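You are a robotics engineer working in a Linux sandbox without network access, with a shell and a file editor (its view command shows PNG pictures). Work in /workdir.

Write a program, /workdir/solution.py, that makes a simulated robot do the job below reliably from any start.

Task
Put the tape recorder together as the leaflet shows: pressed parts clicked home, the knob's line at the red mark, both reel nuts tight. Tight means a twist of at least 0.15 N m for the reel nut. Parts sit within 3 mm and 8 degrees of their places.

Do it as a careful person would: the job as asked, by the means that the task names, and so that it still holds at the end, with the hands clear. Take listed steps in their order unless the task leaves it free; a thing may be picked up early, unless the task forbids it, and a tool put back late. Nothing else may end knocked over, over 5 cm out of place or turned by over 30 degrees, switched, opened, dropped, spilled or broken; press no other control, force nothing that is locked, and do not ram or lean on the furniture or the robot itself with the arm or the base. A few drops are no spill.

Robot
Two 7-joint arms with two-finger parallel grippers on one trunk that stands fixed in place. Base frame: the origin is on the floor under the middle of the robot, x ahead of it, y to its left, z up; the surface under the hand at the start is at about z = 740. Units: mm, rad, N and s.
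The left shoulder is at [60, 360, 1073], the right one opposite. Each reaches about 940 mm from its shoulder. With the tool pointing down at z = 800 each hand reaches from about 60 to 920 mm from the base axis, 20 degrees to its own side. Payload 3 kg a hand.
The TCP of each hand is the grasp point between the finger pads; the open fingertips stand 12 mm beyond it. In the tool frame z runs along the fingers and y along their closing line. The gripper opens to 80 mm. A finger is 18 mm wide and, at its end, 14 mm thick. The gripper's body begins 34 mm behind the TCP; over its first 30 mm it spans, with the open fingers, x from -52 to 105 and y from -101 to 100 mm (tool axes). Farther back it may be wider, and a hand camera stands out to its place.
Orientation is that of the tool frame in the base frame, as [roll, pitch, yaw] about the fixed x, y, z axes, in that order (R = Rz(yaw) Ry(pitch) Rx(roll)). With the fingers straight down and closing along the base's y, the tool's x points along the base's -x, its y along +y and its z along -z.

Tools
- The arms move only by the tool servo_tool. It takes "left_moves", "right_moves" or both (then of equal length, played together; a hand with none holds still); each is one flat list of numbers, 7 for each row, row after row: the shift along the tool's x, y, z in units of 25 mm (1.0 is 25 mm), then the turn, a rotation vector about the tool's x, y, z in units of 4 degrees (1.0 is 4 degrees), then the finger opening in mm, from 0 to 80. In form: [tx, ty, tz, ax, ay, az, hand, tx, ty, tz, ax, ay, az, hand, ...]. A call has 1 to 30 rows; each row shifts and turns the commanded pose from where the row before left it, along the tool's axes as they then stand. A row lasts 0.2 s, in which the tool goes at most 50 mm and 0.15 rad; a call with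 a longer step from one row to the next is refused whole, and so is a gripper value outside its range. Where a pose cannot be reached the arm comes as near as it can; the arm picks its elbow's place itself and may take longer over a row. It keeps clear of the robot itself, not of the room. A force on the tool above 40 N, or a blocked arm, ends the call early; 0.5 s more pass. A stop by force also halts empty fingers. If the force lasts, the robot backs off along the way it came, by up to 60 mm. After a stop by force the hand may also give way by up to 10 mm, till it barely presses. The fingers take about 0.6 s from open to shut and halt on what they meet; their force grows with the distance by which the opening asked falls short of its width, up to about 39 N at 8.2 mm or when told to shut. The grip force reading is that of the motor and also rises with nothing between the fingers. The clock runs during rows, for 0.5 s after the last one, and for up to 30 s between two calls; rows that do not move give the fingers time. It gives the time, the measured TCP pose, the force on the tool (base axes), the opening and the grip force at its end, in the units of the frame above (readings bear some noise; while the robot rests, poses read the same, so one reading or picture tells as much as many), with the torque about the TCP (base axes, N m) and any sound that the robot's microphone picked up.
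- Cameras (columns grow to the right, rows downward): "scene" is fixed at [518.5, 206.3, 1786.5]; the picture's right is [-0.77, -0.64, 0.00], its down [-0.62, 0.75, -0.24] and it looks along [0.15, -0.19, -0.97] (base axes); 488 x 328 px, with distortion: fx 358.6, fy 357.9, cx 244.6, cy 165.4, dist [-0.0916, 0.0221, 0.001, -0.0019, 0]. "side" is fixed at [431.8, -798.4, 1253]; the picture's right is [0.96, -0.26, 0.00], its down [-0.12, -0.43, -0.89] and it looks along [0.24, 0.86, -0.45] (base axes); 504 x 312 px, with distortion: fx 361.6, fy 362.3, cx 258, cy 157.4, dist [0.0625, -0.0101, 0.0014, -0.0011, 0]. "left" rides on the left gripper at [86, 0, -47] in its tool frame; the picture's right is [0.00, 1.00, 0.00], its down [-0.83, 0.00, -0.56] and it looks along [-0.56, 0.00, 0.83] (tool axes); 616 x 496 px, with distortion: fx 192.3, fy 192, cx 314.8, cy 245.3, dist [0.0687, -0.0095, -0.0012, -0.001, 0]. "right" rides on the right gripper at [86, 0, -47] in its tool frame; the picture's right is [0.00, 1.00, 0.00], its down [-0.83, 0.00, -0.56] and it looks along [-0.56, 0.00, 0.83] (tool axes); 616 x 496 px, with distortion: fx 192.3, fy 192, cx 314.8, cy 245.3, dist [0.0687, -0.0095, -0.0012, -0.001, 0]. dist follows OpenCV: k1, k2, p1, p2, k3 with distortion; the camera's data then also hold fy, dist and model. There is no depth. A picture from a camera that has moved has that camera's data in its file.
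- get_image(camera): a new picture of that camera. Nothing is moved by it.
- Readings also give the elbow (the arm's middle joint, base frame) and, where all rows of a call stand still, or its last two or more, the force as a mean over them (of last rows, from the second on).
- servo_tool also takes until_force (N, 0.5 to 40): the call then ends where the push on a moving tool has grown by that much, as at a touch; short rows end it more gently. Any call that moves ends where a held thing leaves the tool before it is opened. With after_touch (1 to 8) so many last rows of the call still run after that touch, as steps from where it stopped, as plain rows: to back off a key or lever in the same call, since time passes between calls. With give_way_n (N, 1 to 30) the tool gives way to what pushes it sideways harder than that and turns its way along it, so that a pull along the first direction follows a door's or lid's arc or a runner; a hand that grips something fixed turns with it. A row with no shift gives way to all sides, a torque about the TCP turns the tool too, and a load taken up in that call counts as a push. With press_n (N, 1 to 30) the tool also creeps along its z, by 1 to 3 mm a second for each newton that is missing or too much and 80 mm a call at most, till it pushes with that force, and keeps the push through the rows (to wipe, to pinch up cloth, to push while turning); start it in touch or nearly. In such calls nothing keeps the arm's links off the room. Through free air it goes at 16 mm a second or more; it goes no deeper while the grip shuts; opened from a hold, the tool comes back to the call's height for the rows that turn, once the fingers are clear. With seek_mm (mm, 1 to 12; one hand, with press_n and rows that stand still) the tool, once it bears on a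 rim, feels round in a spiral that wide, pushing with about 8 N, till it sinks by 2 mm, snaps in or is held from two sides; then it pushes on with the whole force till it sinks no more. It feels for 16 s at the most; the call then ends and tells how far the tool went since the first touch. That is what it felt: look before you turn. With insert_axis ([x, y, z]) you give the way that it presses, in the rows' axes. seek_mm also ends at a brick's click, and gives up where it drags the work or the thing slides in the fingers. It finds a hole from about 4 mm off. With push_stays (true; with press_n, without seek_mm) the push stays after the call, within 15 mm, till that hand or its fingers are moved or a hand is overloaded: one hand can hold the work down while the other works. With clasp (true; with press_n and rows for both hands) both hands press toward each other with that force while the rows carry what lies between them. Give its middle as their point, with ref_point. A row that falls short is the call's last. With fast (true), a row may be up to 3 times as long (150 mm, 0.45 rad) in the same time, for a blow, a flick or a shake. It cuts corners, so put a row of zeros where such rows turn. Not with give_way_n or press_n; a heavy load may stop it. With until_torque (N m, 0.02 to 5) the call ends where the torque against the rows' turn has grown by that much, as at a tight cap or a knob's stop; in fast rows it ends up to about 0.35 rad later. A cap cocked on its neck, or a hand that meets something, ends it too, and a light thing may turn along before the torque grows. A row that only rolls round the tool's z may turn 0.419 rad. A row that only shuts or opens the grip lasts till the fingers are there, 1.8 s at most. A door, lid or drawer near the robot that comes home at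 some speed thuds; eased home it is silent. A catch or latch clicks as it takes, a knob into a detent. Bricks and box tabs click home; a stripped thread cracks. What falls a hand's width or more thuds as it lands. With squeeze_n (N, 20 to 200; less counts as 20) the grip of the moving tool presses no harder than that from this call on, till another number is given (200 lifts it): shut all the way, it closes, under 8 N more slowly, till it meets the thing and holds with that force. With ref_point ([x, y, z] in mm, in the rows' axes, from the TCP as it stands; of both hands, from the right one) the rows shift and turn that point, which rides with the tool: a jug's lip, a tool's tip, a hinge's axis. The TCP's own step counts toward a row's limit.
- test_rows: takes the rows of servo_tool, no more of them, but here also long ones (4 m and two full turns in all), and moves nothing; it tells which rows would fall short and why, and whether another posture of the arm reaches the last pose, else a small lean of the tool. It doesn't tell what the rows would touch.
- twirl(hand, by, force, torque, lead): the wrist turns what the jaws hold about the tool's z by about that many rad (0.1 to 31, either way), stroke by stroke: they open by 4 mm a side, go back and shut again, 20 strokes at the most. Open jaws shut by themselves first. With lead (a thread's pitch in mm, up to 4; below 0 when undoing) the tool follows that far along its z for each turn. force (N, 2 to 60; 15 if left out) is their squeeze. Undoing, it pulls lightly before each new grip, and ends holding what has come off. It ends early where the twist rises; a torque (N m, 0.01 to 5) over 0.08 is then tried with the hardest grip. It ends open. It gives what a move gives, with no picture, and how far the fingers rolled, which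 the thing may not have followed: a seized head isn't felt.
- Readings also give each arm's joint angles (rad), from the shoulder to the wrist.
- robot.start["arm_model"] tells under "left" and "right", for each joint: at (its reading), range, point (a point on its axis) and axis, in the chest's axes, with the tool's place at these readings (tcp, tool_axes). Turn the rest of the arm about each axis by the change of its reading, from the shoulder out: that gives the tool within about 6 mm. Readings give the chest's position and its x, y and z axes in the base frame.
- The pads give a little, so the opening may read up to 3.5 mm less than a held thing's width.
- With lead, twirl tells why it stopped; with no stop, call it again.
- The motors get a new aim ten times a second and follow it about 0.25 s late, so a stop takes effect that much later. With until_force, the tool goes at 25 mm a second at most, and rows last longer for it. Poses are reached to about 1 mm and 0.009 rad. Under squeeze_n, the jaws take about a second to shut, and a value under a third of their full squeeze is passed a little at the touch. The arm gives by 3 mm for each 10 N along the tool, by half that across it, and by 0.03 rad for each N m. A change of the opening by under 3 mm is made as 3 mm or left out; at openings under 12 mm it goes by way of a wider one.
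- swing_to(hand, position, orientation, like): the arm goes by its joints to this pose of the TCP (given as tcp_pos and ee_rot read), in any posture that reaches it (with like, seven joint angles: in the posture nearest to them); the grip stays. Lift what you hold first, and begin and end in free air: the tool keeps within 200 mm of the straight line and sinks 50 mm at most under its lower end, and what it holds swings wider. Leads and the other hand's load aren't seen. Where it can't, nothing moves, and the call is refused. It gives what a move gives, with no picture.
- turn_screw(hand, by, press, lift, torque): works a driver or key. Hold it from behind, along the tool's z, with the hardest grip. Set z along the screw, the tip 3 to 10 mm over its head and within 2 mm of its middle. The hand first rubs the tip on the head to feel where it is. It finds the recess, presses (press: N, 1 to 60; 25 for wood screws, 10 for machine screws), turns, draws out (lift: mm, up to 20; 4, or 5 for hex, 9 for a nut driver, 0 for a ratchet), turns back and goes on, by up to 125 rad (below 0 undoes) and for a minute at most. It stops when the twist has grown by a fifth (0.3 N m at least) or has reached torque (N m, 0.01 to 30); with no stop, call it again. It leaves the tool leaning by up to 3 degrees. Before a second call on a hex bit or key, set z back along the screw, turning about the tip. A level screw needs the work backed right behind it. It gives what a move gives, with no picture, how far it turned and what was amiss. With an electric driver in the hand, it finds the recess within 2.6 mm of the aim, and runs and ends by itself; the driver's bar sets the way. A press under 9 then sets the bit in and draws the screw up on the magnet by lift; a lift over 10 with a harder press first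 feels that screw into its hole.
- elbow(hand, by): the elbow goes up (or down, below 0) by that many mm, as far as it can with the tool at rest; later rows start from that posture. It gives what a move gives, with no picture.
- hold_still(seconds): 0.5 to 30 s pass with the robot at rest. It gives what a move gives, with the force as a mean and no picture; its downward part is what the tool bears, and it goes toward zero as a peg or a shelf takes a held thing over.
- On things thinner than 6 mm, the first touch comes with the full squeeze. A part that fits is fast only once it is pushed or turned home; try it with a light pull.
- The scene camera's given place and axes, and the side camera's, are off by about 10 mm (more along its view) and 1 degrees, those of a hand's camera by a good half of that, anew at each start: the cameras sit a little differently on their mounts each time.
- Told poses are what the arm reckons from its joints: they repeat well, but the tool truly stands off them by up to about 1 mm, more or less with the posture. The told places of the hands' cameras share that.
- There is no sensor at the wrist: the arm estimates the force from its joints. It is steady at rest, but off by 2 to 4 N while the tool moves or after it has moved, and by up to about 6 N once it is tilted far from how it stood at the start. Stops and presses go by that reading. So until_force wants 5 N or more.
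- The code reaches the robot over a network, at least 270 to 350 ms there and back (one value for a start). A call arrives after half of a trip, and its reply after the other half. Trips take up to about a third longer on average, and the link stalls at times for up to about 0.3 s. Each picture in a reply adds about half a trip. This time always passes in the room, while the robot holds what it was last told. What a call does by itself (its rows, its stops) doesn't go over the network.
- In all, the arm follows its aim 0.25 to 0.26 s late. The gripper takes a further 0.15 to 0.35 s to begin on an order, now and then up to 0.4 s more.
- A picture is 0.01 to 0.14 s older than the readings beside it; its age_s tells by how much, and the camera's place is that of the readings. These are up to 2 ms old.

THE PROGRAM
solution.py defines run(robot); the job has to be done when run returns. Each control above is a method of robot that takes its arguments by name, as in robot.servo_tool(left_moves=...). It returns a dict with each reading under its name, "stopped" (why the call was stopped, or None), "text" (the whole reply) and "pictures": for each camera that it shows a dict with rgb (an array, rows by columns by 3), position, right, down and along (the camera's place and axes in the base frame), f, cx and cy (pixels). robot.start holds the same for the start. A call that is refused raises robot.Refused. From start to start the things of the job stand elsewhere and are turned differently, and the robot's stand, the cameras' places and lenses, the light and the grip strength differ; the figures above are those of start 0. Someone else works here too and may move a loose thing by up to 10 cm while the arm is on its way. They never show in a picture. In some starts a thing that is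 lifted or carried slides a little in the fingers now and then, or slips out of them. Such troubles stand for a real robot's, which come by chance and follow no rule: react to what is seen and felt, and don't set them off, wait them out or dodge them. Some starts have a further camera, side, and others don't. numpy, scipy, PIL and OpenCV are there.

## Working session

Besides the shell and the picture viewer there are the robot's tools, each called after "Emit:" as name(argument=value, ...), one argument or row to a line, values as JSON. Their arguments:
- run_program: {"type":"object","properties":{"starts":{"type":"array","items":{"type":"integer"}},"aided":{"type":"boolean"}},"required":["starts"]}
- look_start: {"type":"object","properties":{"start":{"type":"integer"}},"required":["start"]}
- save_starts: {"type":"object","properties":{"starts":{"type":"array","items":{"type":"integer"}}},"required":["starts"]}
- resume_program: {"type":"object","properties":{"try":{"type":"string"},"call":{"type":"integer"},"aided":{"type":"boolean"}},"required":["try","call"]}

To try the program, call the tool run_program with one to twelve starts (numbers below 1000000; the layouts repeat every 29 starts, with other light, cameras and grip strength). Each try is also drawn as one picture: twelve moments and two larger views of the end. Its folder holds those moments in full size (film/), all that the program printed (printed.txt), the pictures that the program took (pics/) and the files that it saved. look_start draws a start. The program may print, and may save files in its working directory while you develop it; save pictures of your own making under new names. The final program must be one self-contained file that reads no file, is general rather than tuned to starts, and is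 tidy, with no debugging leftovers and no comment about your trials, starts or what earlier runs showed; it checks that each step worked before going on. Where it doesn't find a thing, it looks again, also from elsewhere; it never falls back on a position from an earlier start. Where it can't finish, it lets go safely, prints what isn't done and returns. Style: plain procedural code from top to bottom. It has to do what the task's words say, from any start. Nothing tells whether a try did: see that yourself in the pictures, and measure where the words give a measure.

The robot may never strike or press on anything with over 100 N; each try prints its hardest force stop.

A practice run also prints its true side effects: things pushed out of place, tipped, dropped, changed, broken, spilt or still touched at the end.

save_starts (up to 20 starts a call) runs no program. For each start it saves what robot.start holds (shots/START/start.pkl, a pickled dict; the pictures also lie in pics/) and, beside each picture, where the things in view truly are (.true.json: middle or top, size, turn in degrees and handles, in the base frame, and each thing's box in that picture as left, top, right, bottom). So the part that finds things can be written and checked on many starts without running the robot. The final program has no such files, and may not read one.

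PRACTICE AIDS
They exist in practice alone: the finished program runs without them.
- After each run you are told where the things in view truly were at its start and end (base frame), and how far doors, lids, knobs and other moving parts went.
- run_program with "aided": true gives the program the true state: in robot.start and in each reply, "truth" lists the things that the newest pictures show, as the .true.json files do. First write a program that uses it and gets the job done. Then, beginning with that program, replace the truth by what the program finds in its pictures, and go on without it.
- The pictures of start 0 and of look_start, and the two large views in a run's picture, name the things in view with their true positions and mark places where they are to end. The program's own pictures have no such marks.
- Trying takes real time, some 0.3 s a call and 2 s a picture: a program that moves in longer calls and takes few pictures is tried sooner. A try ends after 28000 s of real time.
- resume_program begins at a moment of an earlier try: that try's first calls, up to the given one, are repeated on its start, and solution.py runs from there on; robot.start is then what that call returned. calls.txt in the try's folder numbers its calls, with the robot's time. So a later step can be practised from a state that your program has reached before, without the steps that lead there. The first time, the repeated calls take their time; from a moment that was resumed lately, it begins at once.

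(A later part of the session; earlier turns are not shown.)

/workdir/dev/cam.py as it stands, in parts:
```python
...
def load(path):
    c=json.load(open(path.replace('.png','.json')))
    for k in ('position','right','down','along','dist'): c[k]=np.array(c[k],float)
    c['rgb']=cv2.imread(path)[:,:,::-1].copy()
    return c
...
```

```bash
cd /workdir && cat dev/dry.py; ls runs/027_start61 runs/027_start61/film | head -60; head -30 runs/027_start61/calls.txt | cut -c1-200
```

```text
# pyflakes-like check: undefined names
import ast,builtins,sys
src=open('/workdir/solution.py').read(); t=ast.parse(src)
names={n.id for n in ast.walk(t) if isinstance(n,ast.Name) and isinstance(n.ctx,ast.Store)}|{n.name for n in ast.walk(t) if isinstance(n,ast.FunctionDef)}|{a.arg for n in ast.walk(t) if isinstance(n,ast.arguments) for a in n.args+n.kwonlyargs+[x for x in (n.vararg,n.kwarg) if x]}|{(a.asname or a.name) for n in ast.walk(t) if isinstance(n,(ast.Import,ast.ImportFrom)) for a in n.names}|set(dir(builtins))|{n.name for n in ast.walk(t) if isinstance(n,ast.ExceptHandler)}
used={n.id for n in ast.walk(t) if isinstance(n,ast.Name) and isinstance(n.ctx,ast.Load)}
print('undefined',used-names); print('unused',{n.name for n in t.body if isinstance(n,ast.FunctionDef)}|{x.id for n in t.body if isinstance(n,ast.Assign) for x in n.targets if isinstance(x,ast.Name)} and ({n.name for n in t.body if isinstance(n,ast.FunctionDef)}|{x.id for n in t.body if isinstance(n,ast.Assign) for x in n.targets if isinstance(x,ast.Name)})-used)
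runs/027_start61:
calls.txt
film
film.png
log.txt
pics
printed.txt
solution.py
state1.pkl
state10.pkl
state11.pkl
state12.pkl
state13.pkl
state14.pkl
state15.pkl
state16.pkl
state2.pkl
state3.pkl
state4.pkl
state5.pkl
state6.pkl
state7.pkl
state8.pkl
state9.pkl
views.pkl

runs/027_start61/film:
00_0s.png
01_65s.png
02_103s.png
03_152s.png
04_217s.png
05_307s.png
06_427s.png
07_589s.png
08_811s.png
09_986s.png
10_1193s.png
11_1332s.png
1 4.9 s servo_tool
2 5.3 s get_image
3 5.8 s get_image
4 8.8 s servo_tool
5 9.2 s get_image
6 9.7 s get_image
7 12.7 s servo_tool
8 13.0 s get_image
9 13.6 s get_image
10 16.6 s servo_tool
11 16.9 s get_image
12 17.4 s get_image
13 20.2 s servo_tool
14 20.6 s get_image
15 21.1 s get_image
16 23.9 s servo_tool
17 24.2 s get_image
18 24.8 s get_image
19 52.7 s servo_tool
20 59.1 s servo_tool
21 59.5 s get_image
22 60.8 s servo_tool
23 63.0 s servo_tool
24 64.0 s servo_tool
25 65.1 s servo_tool
26 66.1 s servo_tool
27 67.6 s servo_tool
28 71.8 s servo_tool
29 73.9 s servo_tool
30 75.7 s servo_tool
```

```bash
cd /workdir && cat > dev/final.sh <<'EOF'
#!/bin/sh
cd /workdir; cat src/[a-z]_*.py | grep -v '^ *\(note\|trace\|keep\|in_hand\)(' > solution.py
python -m py_compile solution.py && wc -l solution.py && python dev/dry.py && grep -n 'truth\|pickle\|open(' solution.py
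python - <<'PY'
import ast
t=ast.parse(open('/workdir/solution.py').read())
for f in t.body:
    if isinstance(f,ast.FunctionDef):
        st={n.id for n in ast.walk(f) if isinstance(n,ast.Name) and isinstance(n.ctx,ast.Store)}|{a.arg for a in f.args.args}
        ld={n.id for n in ast.walk(f) if isinstance(n,ast.Name) and isinstance(n.ctx,ast.Load)}
        if st-ld-{'_'}: print(f.name, 'unused', st-ld-{'_'})
PY
EOF
chmod +x dev/final.sh; dev/final.sh; awk '{ if (length($0)>140) c++ } END {print c, "lines over 140"}' solution.py; df -h /workdir | tail -1
```

```text
1700 solution.py
undefined set()
unused set()
7 lines over 140
/dev/vda        252G  5.5G   76G   7% /
```

Emit:
run_program(
  starts=[203,205,207,209,212,214,216,218,220,222,225,227],
  aided=false,
)

```text
start 203: the program ran to its end; ended at 1333 s after 539 calls; force stops 0; side effects: none; picture: runs/028_start203/film.png
truly, at the start (base frame, mm): tape recorder middle [866.0, 5.0, 792.0], turned -90.0 degrees; reel platter middle [691.0, -43.0, 745.0], turned -36.0 degrees; full reel middle [833.0, -277.0, 746.0], turned -97.0 degrees; guide roller middle [685.0, 209.0, 747.0], turned 65.0 degrees; reel platter middle [702.0, -215.0, 745.0], turned -100.0 degrees; empty reel middle [804.0, 255.0, 746.0], turned -88.0 degrees; guide roller middle [591.0, 158.0, 747.0], turned -150.0 degrees; pinch roller middle [558.0, 324.0, 747.0], turned -41.0 degrees; reel nut middle [607.0, 220.0, 748.0], turned 66.0 degrees; reel nut middle [581.0, -195.0, 748.0], turned 108.0 degrees; roller cap middle [687.0, -301.0, 746.0], turned -9.0 degrees; roller cap middle [691.0, -346.0, 746.0], turned 77.0 degrees; roller cap middle [710.0, 18.0, 746.0], turned 179.0 degrees; head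 block middle [691.0, 135.0, 749.0], turned 115.0 degrees; head cover middle [618.0, 29.0, 752.0], turned -6.0 degrees; speed knob middle [582.0, -42.0, 748.0], turned 68.0 degrees
truly, at the end (base frame, mm): tape recorder middle [709.0, 6.0, 792.0], turned -90.0 degrees; reel platter middle [752.0, 78.0, 817.0], turned -37.0 degrees; full reel middle [751.0, 77.0, 828.0], turned -90.0 degrees; guide roller middle [659.0, 124.0, 819.0], turned 63.0 degrees; reel platter middle [751.0, -66.0, 817.0], turned -100.0 degrees; empty reel middle [751.0, -67.0, 828.0], turned -90.0 degrees; guide roller middle [659.0, -111.0, 819.0], turned -90.0 degrees; pinch roller middle [635.0, -51.0, 819.0], turned -12.0 degrees; reel nut middle [751.0, 78.0, 841.0], turned 49.0 degrees; reel nut middle [751.0, -66.0, 841.0], turned 92.0 degrees; roller cap middle [635.0, -52.0, 833.0], turned -70.0 degrees; roller cap middle [659.0, -112.0, 833.0], turned 107.0 degrees; roller cap middle [659.0, 124.0, 833.0], turned -91.0 degrees; head block middle [651.0, 18.0, 822.0], turned -90.0 degrees; head cover middle [651.0, 18.0, 824.0], turned 90.0 degrees; speed knob middle [625.0, 84.0, 822.0], turned -89.0 degrees
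The tape recorder is put together.

start 205: the program ran to its end; ended at 1956 s after 745 calls; force stops 0; side effects: none; picture: runs/028_start205/film.png
truly, at the start (base frame, mm): tape recorder middle [858.0, -31.0, 792.0], turned -94.0 degrees; reel platter middle [612.0, 95.0, 745.0], turned 50.0 degrees; full reel middle [902.0, -296.0, 746.0], turned 3.0 degrees; guide roller middle [582.0, 185.0, 747.0], turned 104.0 degrees; reel platter middle [631.0, 5.0, 745.0], turned -62.0 degrees; empty reel middle [854.0, 265.0, 746.0], turned -92.0 degrees; guide roller middle [602.0, 263.0, 747.0], turned 146.0 degrees; pinch roller middle [742.0, 214.0, 747.0], turned 46.0 degrees; reel nut middle [664.0, 293.0, 748.0], turned -22.0 degrees; reel nut middle [621.0, -242.0, 748.0], turned 68.0 degrees; roller cap middle [805.0, -262.0, 746.0], turned 101.0 degrees; roller cap middle [711.0, -68.0, 746.0], turned -124.0 degrees; roller cap middle [733.0, -262.0, 746.0], turned 81.0 degrees; head block middle [704.0, 55.0, 749.0], turned 64.0 degrees; head cover middle [648.0, 206.0, 752.0], turned -5.0 degrees; speed knob middle [676.0, -127.0, 748.0], turned 55.0 degrees
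truly, at the end (base frame, mm): tape recorder middle [708.0, -29.0, 792.0], turned -90.0 degrees; reel platter middle [751.0, 43.0, 817.0], turned -10.0 degrees; full reel middle [751.0, 43.0, 828.0], turned 30.0 degrees; guide roller middle [658.0, -146.0, 819.0], turned 103.0 degrees; reel platter middle [751.0, -101.0, 817.0], turned -32.0 degrees; empty reel middle [751.0, -101.0, 828.0], turned 28.0 degrees; guide roller middle [659.0, 89.0, 819.0], turned 176.0 degrees; pinch roller middle [634.0, -86.0, 819.0], turned 61.0 degrees; reel nut middle [751.0, 43.0, 841.0], turned -40.0 degrees; reel nut middle [750.0, -101.0, 841.0], turned 51.0 degrees; roller cap middle [634.0, -86.0, 833.0], turned 101.0 degrees; roller cap middle [659.0, 89.0, 833.0], turned -3.0 degrees; roller cap middle [658.0, -147.0, 833.0], turned 80.0 degrees; head block middle [650.0, -17.0, 822.0], turned -90.0 degrees; head cover middle [650.0, -17.0, 824.0], turned 90.0 degrees; speed knob middle [625.0, 50.0, 822.0], turned -90.0 degrees
The tape recorder is put together.

start 207: the program ran to its end; ended at 1347 s after 518 calls; force stops 0; side effects: none; picture: runs/028_start207/film.png
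truly, at the start (base frame, mm): tape recorder middle [876.0, 8.0, 792.0], turned -98.0 degrees; reel platter middle [671.0, 151.0, 745.0], turned -100.0 degrees; full reel middle [883.0, -265.0, 746.0], turned -85.0 degrees; guide roller middle [589.0, 306.0, 747.0], turned 175.0 degrees; reel platter middle [650.0, -113.0, 745.0], turned 74.0 degrees; empty reel middle [808.0, 298.0, 746.0], turned -29.0 degrees; guide roller middle [703.0, -54.0, 747.0], turned 2.0 degrees; pinch roller middle [582.0, 165.0, 747.0], turned 158.0 degrees; reel nut middle [606.0, 231.0, 748.0], turned 136.0 degrees; reel nut middle [745.0, -285.0, 748.0], turned 58.0 degrees; roller cap middle [693.0, 72.0, 746.0], turned -78.0 degrees; roller cap middle [643.0, -253.0, 746.0], turned 91.0 degrees; roller cap middle [617.0, -321.0, 746.0], turned -40.0 degrees; head block middle [671.0, 10.0, 749.0], turned -93.0 degrees; head cover middle [576.0, 35.0, 752.0], turned -92.0 degrees; speed knob middle [626.0, 2.0, 748.0], turned -42.0 degrees
truly, at the end (base frame, mm): tape recorder middle [713.0, 11.0, 792.0], turned -91.0 degrees; reel platter middle [756.0, 82.0, 817.0], turned -131.0 degrees; full reel middle [756.0, 81.0, 828.0], turned -90.0 degrees; guide roller middle [665.0, 129.0, 819.0], turned 174.0 degrees; reel platter middle [754.0, -62.0, 817.0], turned 102.0 degrees; empty reel middle [754.0, -63.0, 828.0], turned -91.0 degrees; guide roller middle [662.0, -107.0, 819.0], turned 31.0 degrees; pinch roller middle [638.0, -46.0, 819.0], turned -143.0 degrees; reel nut middle [756.0, 82.0, 841.0], turned 120.0 degrees; reel nut middle [754.0, -62.0, 841.0], turned 41.0 degrees; roller cap middle [665.0, 129.0, 833.0], turned -149.0 degrees; roller cap middle [638.0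, -46.0, 833.0], turned 60.0 degrees; roller cap middle [662.0, -107.0, 833.0], turned -42.0 degrees; head block middle [655.0, 23.0, 822.0], turned -90.0 degrees; head cover middle [655.0, 23.0, 824.0], turned -91.0 degrees; speed knob middle [630.0, 90.0, 822.0], turned -90.0 degrees
The tape recorder is put together.

start 209: the program ran to its end; ended at 1169 s after 461 calls; force stops 0; side effects: none; picture: runs/028_start209/film.png
truly, at the start (base frame, mm): tape recorder middle [882.0, -29.0, 792.0], turned -91.0 degrees; reel platter middle [642.0, 123.0, 745.0], turned 124.0 degrees; full reel middle [827.0, -303.0, 746.0], turned -65.0 degrees; guide roller middle [729.0, 90.0, 747.0], turned -157.0 degrees; reel platter middle [623.0, -94.0, 745.0], turned 34.0 degrees; empty reel middle [825.0, 217.0, 746.0], turned 66.0 degrees; guide roller middle [715.0, 229.0, 747.0], turned 44.0 degrees; pinch roller middle [653.0, 274.0, 747.0], turned 149.0 degrees; reel nut middle [661.0, 215.0, 748.0], turned -55.0 degrees; reel nut middle [664.0, -363.0, 748.0], turned -17.0 degrees; roller cap middle [696.0, -264.0, 746.0], turned -87.0 degrees; roller cap middle [690.0, -28.0, 746.0], turned -42.0 degrees; roller cap middle [685.0, -65.0, 746.0], turned 17.0 degrees; head block middle [689.0, -148.0, 749.0], turned -84.0 degrees; head cover middle [610.0, -251.0, 752.0], turned -132.0 degrees; speed knob middle [594.0, -161.0, 748.0], turned 110.0 degrees
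truly, at the end (base frame, mm): tape recorder middle [713.0, -28.0, 792.0], turned -91.0 degrees; reel platter middle [756.0, 43.0, 817.0], turned 93.0 degrees; full reel middle [757.0, 42.0, 828.0], turned -90.0 degrees; guide roller middle [662.0, -146.0, 819.0], turned 142.0 degrees; reel platter middle [754.0, -101.0, 817.0], turned 93.0 degrees; empty reel middle [755.0, -101.0, 828.0], turned 28.0 degrees; guide roller middle [665.0, 90.0, 819.0], turned 43.0 degrees; pinch roller middle [639.0, -86.0, 819.0], turned 58.0 degrees; reel nut middle [756.0, 43.0, 841.0], turned -73.0 degrees; reel nut middle [754.0, -101.0, 841.0], turned -32.0 degrees; roller cap middle [662.0, -146.0, 833.0], turned -88.0 degrees; roller cap middle [665.0, 90.0, 833.0], turned -133.0 degrees; roller cap middle [639.0, -85.0, 833.0], turned 135.0 degrees; head block middle [656.0, -16.0, 822.0], turned -90.0 degrees; head cover middle [656.0, -16.0, 824.0], turned -91.0 degrees; speed knob middle [631.0, 51.0, 822.0], turned -93.0 degrees
The tape recorder is put together.

start 212: the program ran to its end; ended at 1405 s after 559 calls; force stops 0; side effects: none; picture: runs/028_start212/film.png
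truly, at the start (base frame, mm): tape recorder middle [858.0, -48.0, 792.0], turned -91.0 degrees; reel platter middle [688.0, 47.0, 745.0], turned 22.0 degrees; full reel middle [832.0, -313.0, 746.0], turned -137.0 degrees; guide roller middle [656.0, -55.0, 747.0], turned -81.0 degrees; reel platter middle [614.0, -204.0, 745.0], turned 86.0 degrees; empty reel middle [787.0, 201.0, 746.0], turned -152.0 degrees; guide roller middle [699.0, -37.0, 747.0], turned -149.0 degrees; pinch roller middle [629.0, 243.0, 747.0], turned -141.0 degrees; reel nut middle [664.0, 175.0, 748.0], turned 141.0 degrees; reel nut middle [703.0, -108.0, 748.0], turned 160.0 degrees; roller cap middle [703.0, -359.0, 746.0], turned -105.0 degrees; roller cap middle [659.0, -123.0, 746.0], turned -110.0 degrees; roller cap middle [615.0, -94.0, 746.0], turned -163.0 degrees; head block middle [602.0, -1.0, 749.0], turned 87.0 degrees; head cover middle [625.0, -303.0, 752.0], turned 155.0 degrees; speed knob middle [706.0, -208.0, 748.0], turned 135.0 degrees
truly, at the end (base frame, mm): tape recorder middle [709.0, -47.0, 792.0], turned -90.0 degrees; reel platter middle [751.0, 25.0, 817.0], turned 78.0 degrees; full reel middle [751.0, 24.0, 828.0], turned -90.0 degrees; guide roller middle [659.0, -165.0, 819.0], turned -20.0 degrees; reel platter middle [751.0, -119.0, 817.0], turned 116.0 degrees; empty reel middle [751.0, -120.0, 828.0], turned -91.0 degrees; guide roller middle [659.0, 71.0, 819.0], turned 126.0 degrees; pinch roller middle [635.0, -106.0, 819.0], turned -161.0 degrees; reel nut middle [751.0, 25.0, 841.0], turned 131.0 degrees; reel nut middle [751.0, -119.0, 841.0], turned -159.0 degrees; roller cap middle [659.0, -165.0, 833.0], turned -44.0 degrees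; roller cap middle [635.0, -105.0, 833.0], turned -81.0 degrees; roller cap middle [659.0, 71.0, 833.0], turned 77.0 degrees; head block middle [651.0, -35.0, 822.0], turned -90.0 degrees; head cover middle [651.0, -35.0, 824.0], turned -90.0 degrees; speed knob middle [625.0, 31.0, 822.0], turned -90.0 degrees
The tape recorder is put together.

start 214: the program ran to its end; ended at 1421 s after 553 calls; force stops 0; side effects: none; picture: runs/028_start214/film.png
truly, at the start (base frame, mm): tape recorder middle [886.0, 107.0, 792.0], turned -88.0 degrees; reel platter middle [665.0, 226.0, 745.0], turned 104.0 degrees; full reel middle [854.0, -145.0, 746.0], turned 151.0 degrees; guide roller middle [589.0, 374.0, 747.0], turned 19.0 degrees; reel platter middle [665.0, 26.0, 745.0], turned -84.0 degrees; empty reel middle [824.0, 353.0, 746.0], turned 161.0 degrees; guide roller middle [682.0, -39.0, 747.0], turned 24.0 degrees; pinch roller middle [585.0, 257.0, 747.0], turned 2.0 degrees; reel nut middle [635.0, 413.0, 748.0], turned 155.0 degrees; reel nut middle [666.0, -92.0, 748.0], turned 177.0 degrees; roller cap middle [612.0, 126.0, 746.0], turned 145.0 degrees; roller cap middle [718.0, -117.0, 746.0], turned -16.0 degrees; roller cap middle [640.0, -200.0, 746.0], turned -32.0 degrees; head block middle [698.0, 152.0, 749.0], turned 125.0 degrees; head cover middle [674.0, 329.0, 752.0], turned -24.0 degrees; speed knob middle [575.0, 53.0, 748.0], turned -90.0 degrees
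truly, at the end (base frame, mm): tape recorder middle [709.0, 104.0, 792.0], turned -89.0 degrees; reel platter middle [750.0, 177.0, 817.0], turned 135.0 degrees; full reel middle [750.0, 177.0, 828.0], turned 29.0 degrees; guide roller middle [657.0, 222.0, 819.0], turned 19.0 degrees; reel platter middle [752.0, 33.0, 817.0], turned 7.0 degrees; empty reel middle [752.0, 33.0, 828.0], turned 149.0 degrees; guide roller middle [660.0, -14.0, 819.0], turned 25.0 degrees; pinch roller middle [635.0, 45.0, 819.0], turned 33.0 degrees; reel nut middle [750.0, 177.0, 841.0], turned 79.0 degrees; reel nut middle [752.0, 33.0, 841.0], turned -138.0 degrees; roller cap middle [657.0, 222.0, 833.0], turned 146.0 degrees; roller cap middle [636.0, 45.0, 833.0], turned -45.0 degrees; roller cap middle [661.0, -14.0, 833.0], turned -31.0 degrees; head block middle [651.0, 116.0, 822.0], turned -89.0 degrees; head cover middle [651.0, 116.0, 824.0], turned -89.0 degrees; speed knob middle [624.0, 181.0, 822.0], turned -89.0 degrees
The tape recorder is put together.

start 216: the program ran to its end; ended at 1282 s after 495 calls; force stops 0; side effects: none; picture: runs/028_start216/film.png
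truly, at the start (base frame, mm): tape recorder middle [843.0, 7.0, 792.0], turned -87.0 degrees; reel platter middle [642.0, 152.0, 745.0], turned 35.0 degrees; full reel middle [788.0, -243.0, 746.0], turned 64.0 degrees; guide roller middle [597.0, 321.0, 747.0], turned -45.0 degrees; reel platter middle [612.0, -50.0, 745.0], turned -171.0 degrees; empty reel middle [705.0, 282.0, 746.0], turned -9.0 degrees; guide roller middle [568.0, 209.0, 747.0], turned 10.0 degrees; pinch roller middle [568.0, 168.0, 747.0], turned -60.0 degrees; reel nut middle [595.0, 255.0, 748.0], turned -70.0 degrees; reel nut middle [614.0, -258.0, 748.0], turned -76.0 degrees; roller cap middle [668.0, 74.0, 746.0], turned 160.0 degrees; roller cap middle [694.0, -62.0, 746.0], turned 61.0 degrees; roller cap middle [617.0, -320.0, 746.0], turned -57.0 degrees; head block middle [660.0, 28.0, 749.0], turned 169.0 degrees; head cover middle [593.0, 58.0, 752.0], turned -62.0 degrees; speed knob middle [669.0, -169.0, 748.0], turned 58.0 degrees
truly, at the end (base frame, mm): tape recorder middle [709.0, 7.0, 792.0], turned -90.0 degrees; reel platter middle [750.0, 79.0, 817.0], turned 95.0 degrees; full reel middle [751.0, 79.0, 828.0], turned 31.0 degrees; guide roller middle [658.0, 125.0, 819.0], turned -47.0 degrees; reel platter middle [751.0, -65.0, 817.0], turned -111.0 degrees; empty reel middle [750.0, -65.0, 828.0], turned 150.0 degrees; guide roller middle [659.0, -111.0, 819.0], turned 9.0 degrees; pinch roller middle [635.0, -51.0, 819.0], turned -35.0 degrees; reel nut middle [751.0, 79.0, 841.0], turned -81.0 degrees; reel nut middle [751.0, -65.0, 841.0], turned -90.0 degrees; roller cap middle [659.0, 125.0, 833.0], turned 103.0 degrees; roller cap middle [635.0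, -51.0, 833.0], turned 31.0 degrees; roller cap middle [659.0, -111.0, 833.0], turned -57.0 degrees; head block middle [651.0, 19.0, 822.0], turned -90.0 degrees; head cover middle [651.0, 19.0, 824.0], turned -90.0 degrees; speed knob middle [625.0, 84.0, 822.0], turned -92.0 degrees
The tape recorder is put together.

start 218: the program ran to its end; ended at 1338 s after 534 calls; force stops 0; side effects: none; picture: runs/028_start218/film.png
truly, at the start (base frame, mm): tape recorder middle [862.0, 0.0, 792.0], turned -94.0 degrees; reel platter middle [678.0, 82.0, 745.0], turned 27.0 degrees; full reel middle [808.0, -280.0, 746.0], turned -118.0 degrees; guide roller middle [753.0, 233.0, 747.0], turned -54.0 degrees; reel platter middle [691.0, -151.0, 745.0], turned -92.0 degrees; empty reel middle [884.0, 258.0, 746.0], turned 177.0 degrees; guide roller middle [780.0, 293.0, 747.0], turned 54.0 degrees; pinch roller middle [628.0, 217.0, 747.0], turned 175.0 degrees; reel nut middle [642.0, 307.0, 748.0], turned -47.0 degrees; reel nut middle [632.0, -286.0, 748.0], turned -94.0 degrees; roller cap middle [700.0, 242.0, 746.0], turned 157.0 degrees; roller cap middle [683.0, -231.0, 746.0], turned -153.0 degrees; roller cap middle [625.0, -175.0, 746.0], turned -54.0 degrees; head block middle [592.0, 3.0, 749.0], turned 24.0 degrees; head cover middle [672.0, -31.0, 752.0], turned 83.0 degrees; speed knob middle [586.0, -53.0, 748.0], turned -48.0 degrees
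truly, at the end (base frame, mm): tape recorder middle [708.0, 3.0, 792.0], turned -90.0 degrees; reel platter middle [750.0, 74.0, 817.0], turned -43.0 degrees; full reel middle [751.0, 74.0, 828.0], turned -90.0 degrees; guide roller middle [658.0, -115.0, 819.0], turned -19.0 degrees; reel platter middle [750.0, -70.0, 817.0], turned -123.0 degrees; empty reel middle [749.0, -69.0, 828.0], turned 148.0 degrees; guide roller middle [659.0, 121.0, 819.0], turned 50.0 degrees; pinch roller middle [634.0, -55.0, 819.0], turned -155.0 degrees; reel nut middle [751.0, 75.0, 841.0], turned -59.0 degrees; reel nut middle [750.0, -69.0, 841.0], turned -111.0 degrees; roller cap middle [659.0, 121.0, 833.0], turned 157.0 degrees; roller cap middle [658.0, -115.0, 833.0], turned -154.0 degrees; roller cap middle [634.0, -55.0, 833.0], turned -54.0 degrees; head block middle [651.0, 15.0, 822.0], turned -90.0 degrees; head cover middle [651.0, 15.0, 824.0], turned 90.0 degrees; speed knob middle [625.0, 81.0, 822.0], turned -90.0 degrees
The tape recorder is put together.

start 220: the program ran to its end; ended at 1168 s after 463 calls; force stops 0; side effects: none; picture: runs/028_start220/film.png
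truly, at the start (base frame, mm): tape recorder middle [868.0, 9.0, 792.0], turned -87.0 degrees; reel platter middle [691.0, 157.0, 745.0], turned -43.0 degrees; full reel middle [844.0, -281.0, 746.0], turned -101.0 degrees; guide roller middle [615.0, 286.0, 747.0], turned 1.0 degrees; reel platter middle [640.0, -47.0, 745.0], turned -102.0 degrees; empty reel middle [874.0, 251.0, 746.0], turned -99.0 degrees; guide roller middle [690.0, 256.0, 747.0], turned -101.0 degrees; pinch roller middle [566.0, 356.0, 747.0], turned 164.0 degrees; reel nut middle [747.0, 258.0, 748.0], turned -14.0 degrees; reel nut middle [728.0, -248.0, 748.0], turned -100.0 degrees; roller cap middle [593.0, -276.0, 746.0], turned 161.0 degrees; roller cap middle [603.0, -139.0, 746.0], turned 167.0 degrees; roller cap middle [666.0, -266.0, 746.0], turned -141.0 degrees; head block middle [682.0, 80.0, 749.0], turned 8.0 degrees; head cover middle [600.0, 105.0, 752.0], turned -72.0 degrees; speed knob middle [632.0, 20.0, 748.0], turned -65.0 degrees
truly, at the end (base frame, mm): tape recorder middle [709.0, 7.0, 792.0], turned -90.0 degrees; reel platter middle [752.0, 79.0, 817.0], turned -75.0 degrees; full reel middle [752.0, 78.0, 828.0], turned -90.0 degrees; guide roller middle [660.0, 126.0, 819.0], turned 0.0 degrees; reel platter middle [751.0, -65.0, 817.0], turned -72.0 degrees; empty reel middle [751.0, -66.0, 828.0], turned -91.0 degrees; guide roller middle [658.0, -110.0, 819.0], turned -100.0 degrees; pinch roller middle [635.0, -50.0, 819.0], turned -167.0 degrees; reel nut middle [752.0, 79.0, 841.0], turned -29.0 degrees; reel nut middle [751.0, -65.0, 841.0], turned -116.0 degrees; roller cap middle [658.0, -110.0, 833.0], turned 161.0 degrees; roller cap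 middle [660.0, 126.0, 833.0], turned 136.0 degrees; roller cap middle [635.0, -50.0, 833.0], turned -142.0 degrees; head block middle [652.0, 20.0, 822.0], turned -90.0 degrees; head cover middle [652.0, 20.0, 824.0], turned -90.0 degrees; speed knob middle [626.0, 86.0, 822.0], turned -93.0 degrees
The tape recorder is put together.

start 222: the program ran to its end; ended at 1386 s after 554 calls; force stops 0; side effects: none; picture: runs/028_start222/film.png
truly, at the start (base frame, mm): tape recorder middle [899.0, 19.0, 792.0], turned -90.0 degrees; reel platter middle [631.0, 157.0, 745.0], turned -124.0 degrees; full reel middle [879.0, -252.0, 746.0], turned 7.0 degrees; guide roller middle [702.0, 210.0, 747.0], turned -31.0 degrees; reel platter middle [710.0, -174.0, 745.0], turned -94.0 degrees; empty reel middle [842.0, 249.0, 746.0], turned -1.0 degrees; guide roller middle [687.0, 32.0, 747.0], turned 33.0 degrees; pinch roller middle [705.0, 332.0, 747.0], turned 6.0 degrees; reel nut middle [702.0, 256.0, 748.0], turned 46.0 degrees; reel nut middle [588.0, -300.0, 748.0], turned 31.0 degrees; roller cap middle [760.0, -319.0, 746.0], turned 49.0 degrees; roller cap middle [671.0, -22.0, 746.0], turned 148.0 degrees; roller cap middle [697.0, -259.0, 746.0], turned 144.0 degrees; head block middle [713.0, -70.0, 749.0], turned 7.0 degrees; head cover middle [657.0, -82.0, 752.0], turned -88.0 degrees; speed knob middle [634.0, 44.0, 748.0], turned 113.0 degrees
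truly, at the end (base frame, mm): tape recorder middle [709.0, 19.0, 792.0], turned -90.0 degrees; reel platter middle [752.0, 90.0, 817.0], turned -124.0 degrees; full reel middle [752.0, 91.0, 828.0], turned 28.0 degrees; guide roller middle [660.0, 137.0, 819.0], turned -61.0 degrees; reel platter middle [751.0, -53.0, 817.0], turned -65.0 degrees; empty reel middle [751.0, -53.0, 828.0], turned 30.0 degrees; guide roller middle [659.0, -99.0, 819.0], turned 93.0 degrees; pinch roller middle [635.0, -39.0, 819.0], turned -102.0 degrees; reel nut middle [752.0, 90.0, 841.0], turned 31.0 degrees; reel nut middle [751.0, -54.0, 841.0], turned 14.0 degrees; roller cap middle [659.0, -99.0, 833.0], turned 135.0 degrees; roller cap middle [660.0, 137.0, 833.0], turned -123.0 degrees; roller cap middle [635.0, -39.0, 833.0], turned 84.0 degrees; head block middle [651.0, 31.0, 822.0], turned -90.0 degrees; head cover middle [651.0, 31.0, 824.0], turned 89.0 degrees; speed knob middle [626.0, 97.0, 822.0], turned -89.0 degrees
The tape recorder is put together.

start 225: the program ran to its end; ended at 1304 s after 531 calls; force stops 0; side effects: none; picture: runs/028_start225/film.png
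truly, at the start (base frame, mm): tape recorder middle [867.0, 68.0, 792.0], turned -93.0 degrees; reel platter middle [644.0, 194.0, 745.0], turned 92.0 degrees; full reel middle [776.0, -223.0, 746.0], turned 71.0 degrees; guide roller middle [637.0, 355.0, 747.0], turned -129.0 degrees; reel platter middle [650.0, 116.0, 745.0], turned 13.0 degrees; empty reel middle [785.0, 326.0, 746.0], turned -91.0 degrees; guide roller middle [624.0, -44.0, 747.0], turned -44.0 degrees; pinch roller middle [683.0, 358.0, 747.0], turned 156.0 degrees; reel nut middle [645.0, 297.0, 748.0], turned -121.0 degrees; reel nut middle [591.0, -248.0, 748.0], turned -101.0 degrees; roller cap middle [606.0, 24.0, 746.0], turned 171.0 degrees; roller cap middle [809.0, -114.0, 746.0], turned 97.0 degrees; roller cap middle [632.0, -189.0, 746.0], turned -128.0 degrees; head block middle [582.0, 404.0, 749.0], turned 164.0 degrees; head cover middle [683.0, -12.0, 752.0], turned -31.0 degrees; speed knob middle [574.0, -63.0, 748.0], turned -40.0 degrees
truly, at the end (base frame, mm): tape recorder middle [713.0, 69.0, 792.0], turned -90.0 degrees; reel platter middle [755.0, 141.0, 817.0], turned 151.0 degrees; full reel middle [755.0, 142.0, 828.0], turned 29.0 degrees; guide roller middle [662.0, 187.0, 819.0], turned -128.0 degrees; reel platter middle [755.0, -3.0, 817.0], turned -17.0 degrees; empty reel middle [755.0, -3.0, 828.0], turned -89.0 degrees; guide roller middle [663.0, -49.0, 819.0], turned -46.0 degrees; pinch roller middle [639.0, 11.0, 819.0], turned 157.0 degrees; reel nut middle [754.0, 141.0, 841.0], turned -138.0 degrees; reel nut middle [755.0, -3.0, 841.0], turned -116.0 degrees; roller cap middle [662.0, 187.0, 833.0], turned 171.0 degrees; roller cap middle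 [639.0, 11.0, 833.0], turned 38.0 degrees; roller cap middle [663.0, -49.0, 833.0], turned -128.0 degrees; head block middle [654.0, 81.0, 822.0], turned -90.0 degrees; head cover middle [654.0, 81.0, 824.0], turned 90.0 degrees; speed knob middle [628.0, 147.0, 822.0], turned -91.0 degrees
The tape recorder is put together.

start 227: the program ran to its end; ended at 1297 s after 524 calls; force stops 0; side effects: none; picture: runs/028_start227/film.png
truly, at the start (base frame, mm): tape recorder middle [852.0, 8.0, 792.0], turned -91.0 degrees; reel platter middle [614.0, 351.0, 745.0], turned -74.0 degrees; full reel middle [857.0, -267.0, 746.0], turned -22.0 degrees; guide roller middle [633.0, 84.0, 747.0], turned 0.0 degrees; reel platter middle [675.0, -287.0, 745.0], turned 96.0 degrees; empty reel middle [845.0, 274.0, 746.0], turned 25.0 degrees; guide roller middle [696.0, 278.0, 747.0], turned -156.0 degrees; pinch roller middle [624.0, 194.0, 747.0], turned 129.0 degrees; reel nut middle [643.0, 261.0, 748.0], turned -94.0 degrees; reel nut middle [626.0, -200.0, 748.0], turned 93.0 degrees; roller cap middle [561.0, -26.0, 746.0], turned 66.0 degrees; roller cap middle [586.0, -91.0, 746.0], turned 114.0 degrees; roller cap middle [627.0, -89.0, 746.0], turned 133.0 degrees; head block middle [660.0, 28.0, 749.0], turned -7.0 degrees; head cover middle [688.0, -134.0, 752.0], turned -113.0 degrees; speed knob middle [646.0, -46.0, 748.0], turned -66.0 degrees
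truly, at the end (base frame, mm): tape recorder middle [708.0, 7.0, 792.0], turned -90.0 degrees; reel platter middle [750.0, 79.0, 817.0], turned -163.0 degrees; full reel middle [751.0, 79.0, 828.0], turned 31.0 degrees; guide roller middle [659.0, -111.0, 819.0], turned -60.0 degrees; reel platter middle [751.0, -65.0, 817.0], turned 92.0 degrees; empty reel middle [751.0, -64.0, 828.0], turned 30.0 degrees; guide roller middle [658.0, 125.0, 819.0], turned -145.0 degrees; pinch roller middle [634.0, -51.0, 819.0], turned 64.0 degrees; reel nut middle [750.0, 79.0, 841.0], turned -110.0 degrees; reel nut middle [750.0, -65.0, 841.0], turned 78.0 degrees; roller cap middle [658.0, 125.0, 833.0], turned 65.0 degrees; roller cap middle [659.0, -111.0, 833.0], turned 145.0 degrees; roller cap middle [634.0, -51.0, 833.0], turned 104.0 degrees; head block middle [650.0, 19.0, 822.0], turned -90.0 degrees; head cover middle [650.0, 19.0, 824.0], turned -90.0 degrees; speed knob middle [624.0, 85.0, 822.0], turned -90.0 degrees
The tape recorder is put together.
```

View /workdir/runs/028_start205/film.png

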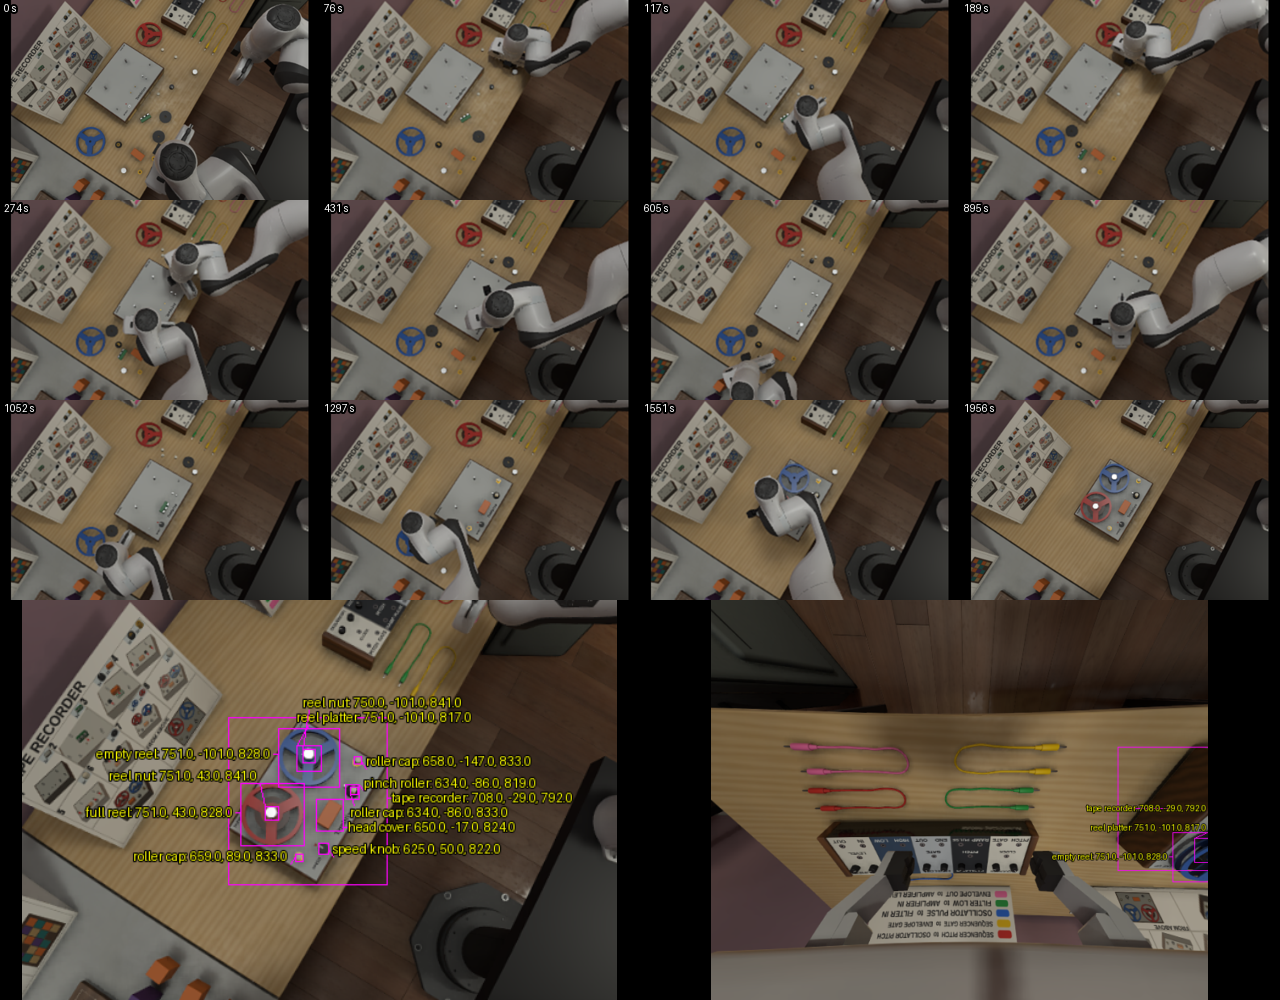

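```bash
cd /workdir; ls runs/028_start205 runs/028_start205/film; ls runs/028_start205/pics | wc -l; ls runs/028_start205/pics | tail -5; tail -5 runs/028_start205/calls.txt; cat runs/028_start205/printed.txt; cat dev/st3.py; grep -a -B2 -A6 'rose to the torque' runs/027_start61/log.txt | cut -c1-420 | head -40
```

```text
runs/028_start205:
calls.txt
film
film.png
pics
printed.txt
solution.py

runs/028_start205/film:
00_0s.png
01_76s.png
02_117s.png
03_189s.png
04_274s.png
05_431s.png
06_605s.png
07_895s.png
08_1052s.png
09_1297s.png
10_1551s.png
11_1956s.png
338
773_right.png
781_right.json
781_right.png
805_right.json
805_right.png
741 1948.6 s servo_tool
742 1950.5 s servo_tool
743 1950.9 s get_image
744 1952.3 s servo_tool
745 1955.7 s servo_tool
The tape recorder is put together.
from off import *
for d in sorted(sum([glob.glob('/workdir/runs/%s_*'%a) for a in sys.argv[1:]],[])):
    L=open(d+'/log.txt').read().split('\n'); o=[]
    for i,l in enumerate(L):
        if re.match(r'\d+ twirl .* True',l):
            m=re.search(r'F\[([^]]*)\].*strokes: (\d+)',L[i-1]); o.append('z%s r%s F[%s] s%s'%(l.split()[2],l.split()[3],m.group(1),m.group(2)))
    P=open(d+'/printed.txt').read() if 0 else ''
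    if o: print(d[-11:],' | '.join(o))
   . 1042.3  l p[751.2, 84.8, 849.3] F[1.0, 0.1, -0.4] w37.3
   . 1044.6  l p[751.4, 85.2, 850.7] F[1.4, -0.5, -0.3] w37.3
   . 1103.0  l p[751.6, 85.3, 850.0] F[0.9, -0.9, -1.9] w39.1 fingers rolled: 11.903 strokes: 6 stopped: the twist at the wrist rose to the torque asked for
1103 twirl 2.8 39.9 True
   . 1104.8  l p[751.4, 85.1, 848.9] F[1.7, 0.7, -1.1] w39.1
   . 1106.3  l p[751.4, 85.1, 848.7] F[2.3, 0.6, -1.2] w25.2
   . 1107.5  l p[751.6, 85.1, 848.8] F[2.5, 0.1, 0.3] w25.0
   . 1108.9  l p[751.7, 85.2, 848.8] F[1.7, 0.5, -0.2] w37.0
   . 1110.4  l p[750.4, 85.4, 885.0] F[1.0, -0.9, -1.3] w37.0
--
   . 1257.9  r p[750.9, -59.0, 850.2] F[-0.1, -0.2, -0.3] w39.6
   . 1258.9  r p[751.2, -60.2, 850.1] F[-0.5, 0.9, -0.3] w39.6
   . 1318.0  r p[750.7, -59.9, 847.5] F[2.3, -0.2, 0.2] w38.4 fingers rolled: 10.14 strokes: 7 stopped: the twist at the wrist rose to the torque asked for
1318 twirl 0.3 38.1 True
   . 1319.3  r p[750.2, -59.2, 848.9] F[1.3, 0.4, 0.1] w38.4
   . 1320.7  r p[750.7, -58.9, 848.4] F[1.0, 1.1, 1.4] w25.0
   . 1321.9  r p[750.8, -60.1, 848.5] F[-4.8, -2.0, -0.6] w24.4
   . 1323.3  r p[751.1, -58.9, 848.4] F[0.9, -0.3, -0.6] w37.4
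   . 1324.7  r p[751.2, -58.9, 884.8] F[1.0, -0.4, -0.6] w37.4
```

```bash
cd /workdir && cat runs/028_start205/pics/773_right.json; python - <<'EOF'
import json,glob,re
d='runs/028_start205'
calls=[l.split() for l in open(d+'/calls.txt')]
gi=[c for c in calls if c[3]=='get_image']
fs=sorted(glob.glob(d+'/pics/*.json'))
print(len(gi),len(fs))
fs=[f for f in fs if not f.split('/')[-1].startswith('000')]
for c,f in zip(gi,fs):
    j=json.load(open(f))
    if 250<float(c[1])<1100: print(c[0],c[1],f.split('/')[-1],[round(x) for x in j['position']],[round(x,2) for x in j['along']])
EOF
```

```text
{"position": [620.2, -325.8, 829.1], "right": [-1.0, 0.0033, -0.0014], "down": [0.0019, 0.8292, 0.5591], "along": [0.003, 0.5591, -0.8291], "f": 192.3, "cx": 314.8, "cy": 245.3, "fy": 192.0, "dist": [0.0687, -0.0095, -0.0012, -0.001, 0], "model": "radial", "age_s": 0.05}165 169
112 250.8 138_left.json [688, 168, 962] [0.35, -0.6, -0.72]
113 251.3 139_right.json [684, -219, 978] [0.28, 0.49, -0.83]
115 254.7 141_left.json [555, 141, 978] [0.57, -0.0, -0.82]
116 255.2 142_right.json [554, -198, 978] [0.56, 0.0, -0.83]
118 259.5 145_left.json [702, 164, 911] [0.28, -0.48, -0.83]
119 260.0 146_right.json [693, -218, 910] [0.28, 0.49, -0.82]
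125 276.7 153_left.json [613, 163, 977] [0.28, -0.49, -0.83]
126 277.2 154_right.json [613, -220, 977] [0.28, 0.49, -0.83]
128 280.6 156_left.json [555, 141, 977] [0.56, 0.0, -0.83]
129 281.1 157_right.json [553, -197, 977] [0.56, -0.0, -0.83]
131 285.4 159_left.json [622, 163, 910] [0.28, -0.49, -0.83]
132 285.9 160_right.json [620, -219, 910] [0.28, 0.48, -0.83]
138 299.0 167_left.json [612, 164, 978] [0.28, -0.49, -0.83]
139 299.5 168_right.json [612, -220, 978] [0.28, 0.49, -0.83]
142 307.1 172_left.json [660, -30, 963] [0.28, 0.48, -0.83]
144 311.2 174_left.json [648, 19, 963] [0.49, -0.28, -0.83]
146 315.4 176_left.json [696, 32, 963] [-0.28, -0.49, -0.83]
148 319.5 178_left.json [709, -16, 963] [-0.48, 0.28, -0.83]
151 333.7 182_right.json [710, -41, 961] [-0.51, -0.25, -0.83]
153 337.9 184_right.json [693, -90, 962] [-0.25, 0.51, -0.83]
155 342.0 186_right.json [645, -74, 962] [0.5, 0.25, -0.83]
157 346.2 189_right.json [662, -26, 962] [0.25, -0.5, -0.83]
160 353.6 192_left.json [613, 240, 829] [0.56, 0.0, -0.83]
171 382.6 204_right.json [679, -40, 977] [-0.39, 0.4, -0.83]
173 387.5 207_right.json [620, -24, 977] [0.54, 0.14, -0.83]
176 397.3 210_left.json [587, 16, 913] [0.54, -0.16, -0.83]
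178 403.0 212_left.json [647, 30, 915] [-0.41, -0.38, -0.83]
181 415.9 216_right.json [725, -8, 914] [-0.56, -0.02, -0.83]
184 425.5 219_right.json [533, -16, 875] [0.79, 0.03, -0.61]
186 431.5 222_right.json [655, -37, 978] [-0.41, 0.39, -0.83]
188 436.4 224_right.json [595, -23, 978] [0.54, 0.16, -0.83]
190 443.4 226_right.json [646, -53, 915] [-0.4, 0.4, -0.83]
192 449.1 228_right.json [586, -39, 914] [0.54, 0.15, -0.83]
194 456.4 231_right.json [725, -7, 915] [-0.56, -0.02, -0.83]
197 471.4 234_left.json [716, -8, 901] [-0.56, -0.03, -0.83]
209 500.6 247_left.json [660, 250, 978] [0.56, 0.05, -0.83]
211 505.6 249_left.json [710, 286, 978] [-0.23, -0.51, -0.83]
213 513.2 252_left.json [643, 270, 843] [0.56, 0.07, -0.83]
215 520.2 254_left.json [694, 308, 842] [-0.22, -0.52, -0.83]
218 531.5 257_left.json [680, 168, 803] [0.14, 0.78, -0.61]
231 555.2 271_left.json [659, 250, 977] [0.56, 0.05, -0.83]
233 560.1 273_left.json [710, 286, 977] [-0.23, -0.51, -0.83]
235 567.8 275_left.json [660, 252, 843] [0.56, 0.06, -0.83]
237 574.5 278_left.json [710, 289, 843] [-0.23, -0.51, -0.83]
239 579.0 280_left.json [709, 348, 842] [-0.09, -0.56, -0.83]
241 583.6 282_left.json [702, 303, 869] [-0.02, -0.07, -1.0]
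255 609.0 297_left.json [689, 278, 978] [0.56, 0.09, -0.83]
257 613.9 299_left.json [738, 317, 978] [-0.2, -0.52, -0.83]
260 623.9 302_left.json [710, 250, 843] [0.21, 0.53, -0.83]
263 633.1 305_left.json [737, 318, 842] [-0.21, -0.52, -0.83]
265 639.2 308_left.json [658, 341, 828] [0.43, -0.37, -0.82]
275 654.6 318_left.json [687, 281, 977] [0.56, 0.08, -0.82]
277 659.6 320_left.json [735, 319, 978] [-0.2, -0.52, -0.83]
280 669.8 323_left.json [710, 255, 843] [0.2, 0.52, -0.83]
283 678.9 327_left.json [737, 322, 842] [-0.2, -0.52, -0.83]
285 685.0 329_left.json [657, 342, 829] [0.43, -0.36, -0.82]
293 698.5 337_left.json [569, -16, 895] [0.57, -0.0, -0.82]
310 742.9 355_left.json [658, 343, 830] [0.44, -0.36, -0.82]
312 746.8 357_left.json [690, 282, 977] [0.56, 0.09, -0.83]
314 751.8 359_left.json [738, 320, 977] [-0.2, -0.52, -0.83]
317 761.9 363_left.json [712, 255, 842] [0.2, 0.53, -0.82]
320 771.1 366_left.json [738, 322, 842] [-0.2, -0.52, -0.83]
322 778.6 368_left.json [661, -29, 962] [0.28, 0.48, -0.83]
324 782.8 370_left.json [648, 20, 962] [0.49, -0.28, -0.83]
326 786.9 372_left.json [696, 32, 962] [-0.28, -0.48, -0.83]
328 791.0 374_left.json [710, -16, 962] [-0.49, 0.28, -0.83]
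331 805.2 378_right.json [710, -41, 963] [-0.51, -0.25, -0.83]
333 809.4 380_right.json [693, -89, 963] [-0.25, 0.51, -0.83]
335 813.5 382_right.json [646, -73, 962] [0.51, 0.25, -0.82]
337 817.7 384_right.json [663, -24, 963] [0.25, -0.5, -0.83]
340 824.9 387_left.json [660, 344, 829] [0.43, -0.36, -0.83]
348 838.4 395_left.json [570, -17, 895] [0.56, 0.0, -0.83]
365 870.5 413_right.json [740, -320, 829] [-0.01, 0.56, -0.83]
373 884.5 421_right.json [699, 94, 899] [-0.49, -0.28, -0.83]
382 898.3 431_right.json [699, 94, 910] [-0.49, -0.28, -0.83]
386 911.8 435_left.json [657, 291, 828] [-0.05, -0.56, -0.83]
396 928.2 445_left.json [612, 205, 978] [0.56, -0.0, -0.83]
398 933.2 447_left.json [666, 235, 978] [-0.28, -0.49, -0.83]
400 940.9 449_left.json [623, 183, 842] [0.49, 0.28, -0.83]
403 950.7 453_left.json [689, 201, 872] [-0.56, 0.0, -0.83]
405 957.8 455_left.json [600, 281, 842] [0.31, -0.47, -0.83]
407 964.9 457_left.json [606, 273, 828] [0.31, -0.47, -0.83]
420 986.9 470_left.json [619, 223, 977] [0.56, 0.02, -0.83]
422 991.9 472_left.json [672, 256, 977] [-0.26, -0.5, -0.83]
424 999.0 475_left.json [620, 224, 843] [0.56, 0.02, -0.83]
426 1005.9 477_left.json [672, 256, 843] [-0.26, -0.5, -0.83]
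428 1011.4 479_left.json [606, 308, 842] [0.29, -0.49, -0.82]
430 1016.0 481_left.json [629, 269, 869] [0.04, -0.06, -1.0]
443 1040.3 494_left.json [618, 224, 978] [0.56, 0.02, -0.83]
445 1045.2 496_left.json [671, 255, 978] [-0.26, -0.49, -0.83]
447 1052.3 499_left.json [618, 233, 843] [0.56, 0.03, -0.83]
449 1059.1 501_left.json [670, 267, 843] [-0.25, -0.5, -0.83]
451 1064.1 503_left.json [638, 320, 829] [0.1, -0.56, -0.83]
459 1078.0 511_left.json [564, -16, 906] [0.57, -0.0, -0.82]
```

```bash
cd /workdir && python - <<'EOF'
import cv2,numpy as np
d='runs/028_start205/pics/'
names=['204_right','219_right','234_left','252_left','275_left','302_left','323_left','329_left','337_left','355_left','387_left','395_left','449_left','475_left','499_left','511_left']
ims=[]
for n in names:
    im=cv2.imread(d+n+'.png')[150:370,198:418]; im=cv2.resize(im,(330,330),interpolation=cv2.INTER_CUBIC); cv2.putText(im,n,(4,14),0,0.5,(0,255,255),1); ims.append(im)
cv2.imwrite('dev/m.png',np.vstack([np.hstack(ims[i:i+4]) for i in range(0,16,4)]))
EOF
sed -n 283,362p runs/028_start205/calls.txt | tr '\n' ';' | sed 's/servo_tool//g'
```

```text
283 678.9 s get_image;284 684.7 s ;285 685.0 s get_image;286 686.3 s ;287 688.5 s ;288 689.6 s ;289 690.6 s ;290 691.6 s ;291 693.5 s ;292 698.2 s ;293 698.5 s get_image;294 699.7 s ;295 701.2 s ;296 702.2 s ;297 704.3 s ;298 706.1 s ;299 723.1 s ;300 725.0 s ;301 726.8 s ;302 728.0 s ;303 729.2 s ;304 731.3 s ;305 735.8 s ;306 737.7 s ;307 739.5 s ;308 740.9 s ;309 742.6 s ;310 742.9 s get_image;311 746.5 s ;312 746.8 s get_image;313 751.5 s ;314 751.8 s get_image;315 760.5 s ;316 761.5 s ;317 761.9 s get_image;318 768.9 s ;319 770.8 s ;320 771.1 s get_image;321 778.3 s ;322 778.6 s get_image;323 782.4 s ;324 782.8 s get_image;325 786.6 s ;326 786.9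 s get_image;327 790.7 s ;328 791.0 s get_image;329 798.3 s ;330 804.9 s ;331 805.2 s get_image;332 809.0 s ;333 809.4 s get_image;334 813.2 s ;335 813.5 s get_image;336 817.3 s ;337 817.7 s get_image;338 821.1 s ;339 824.6 s ;340 824.9 s get_image;341 826.1 s ;342 828.4 s ;343 829.4 s ;344 830.4 s ;345 831.5 s ;346 833.5 s ;347 838.0 s ;348 838.4 s get_image;349 839.6 s ;350 841.0 s ;351 842.0 s ;352 843.1 s ;353 845.1 s ;354 846.9 s ;355 849.9 s ;356 851.8 s ;357 853.6 s ;358 855.4 s ;359 856.9 s ;360 857.9 s ;361 859.7 s ;362 861.2 s ;
```

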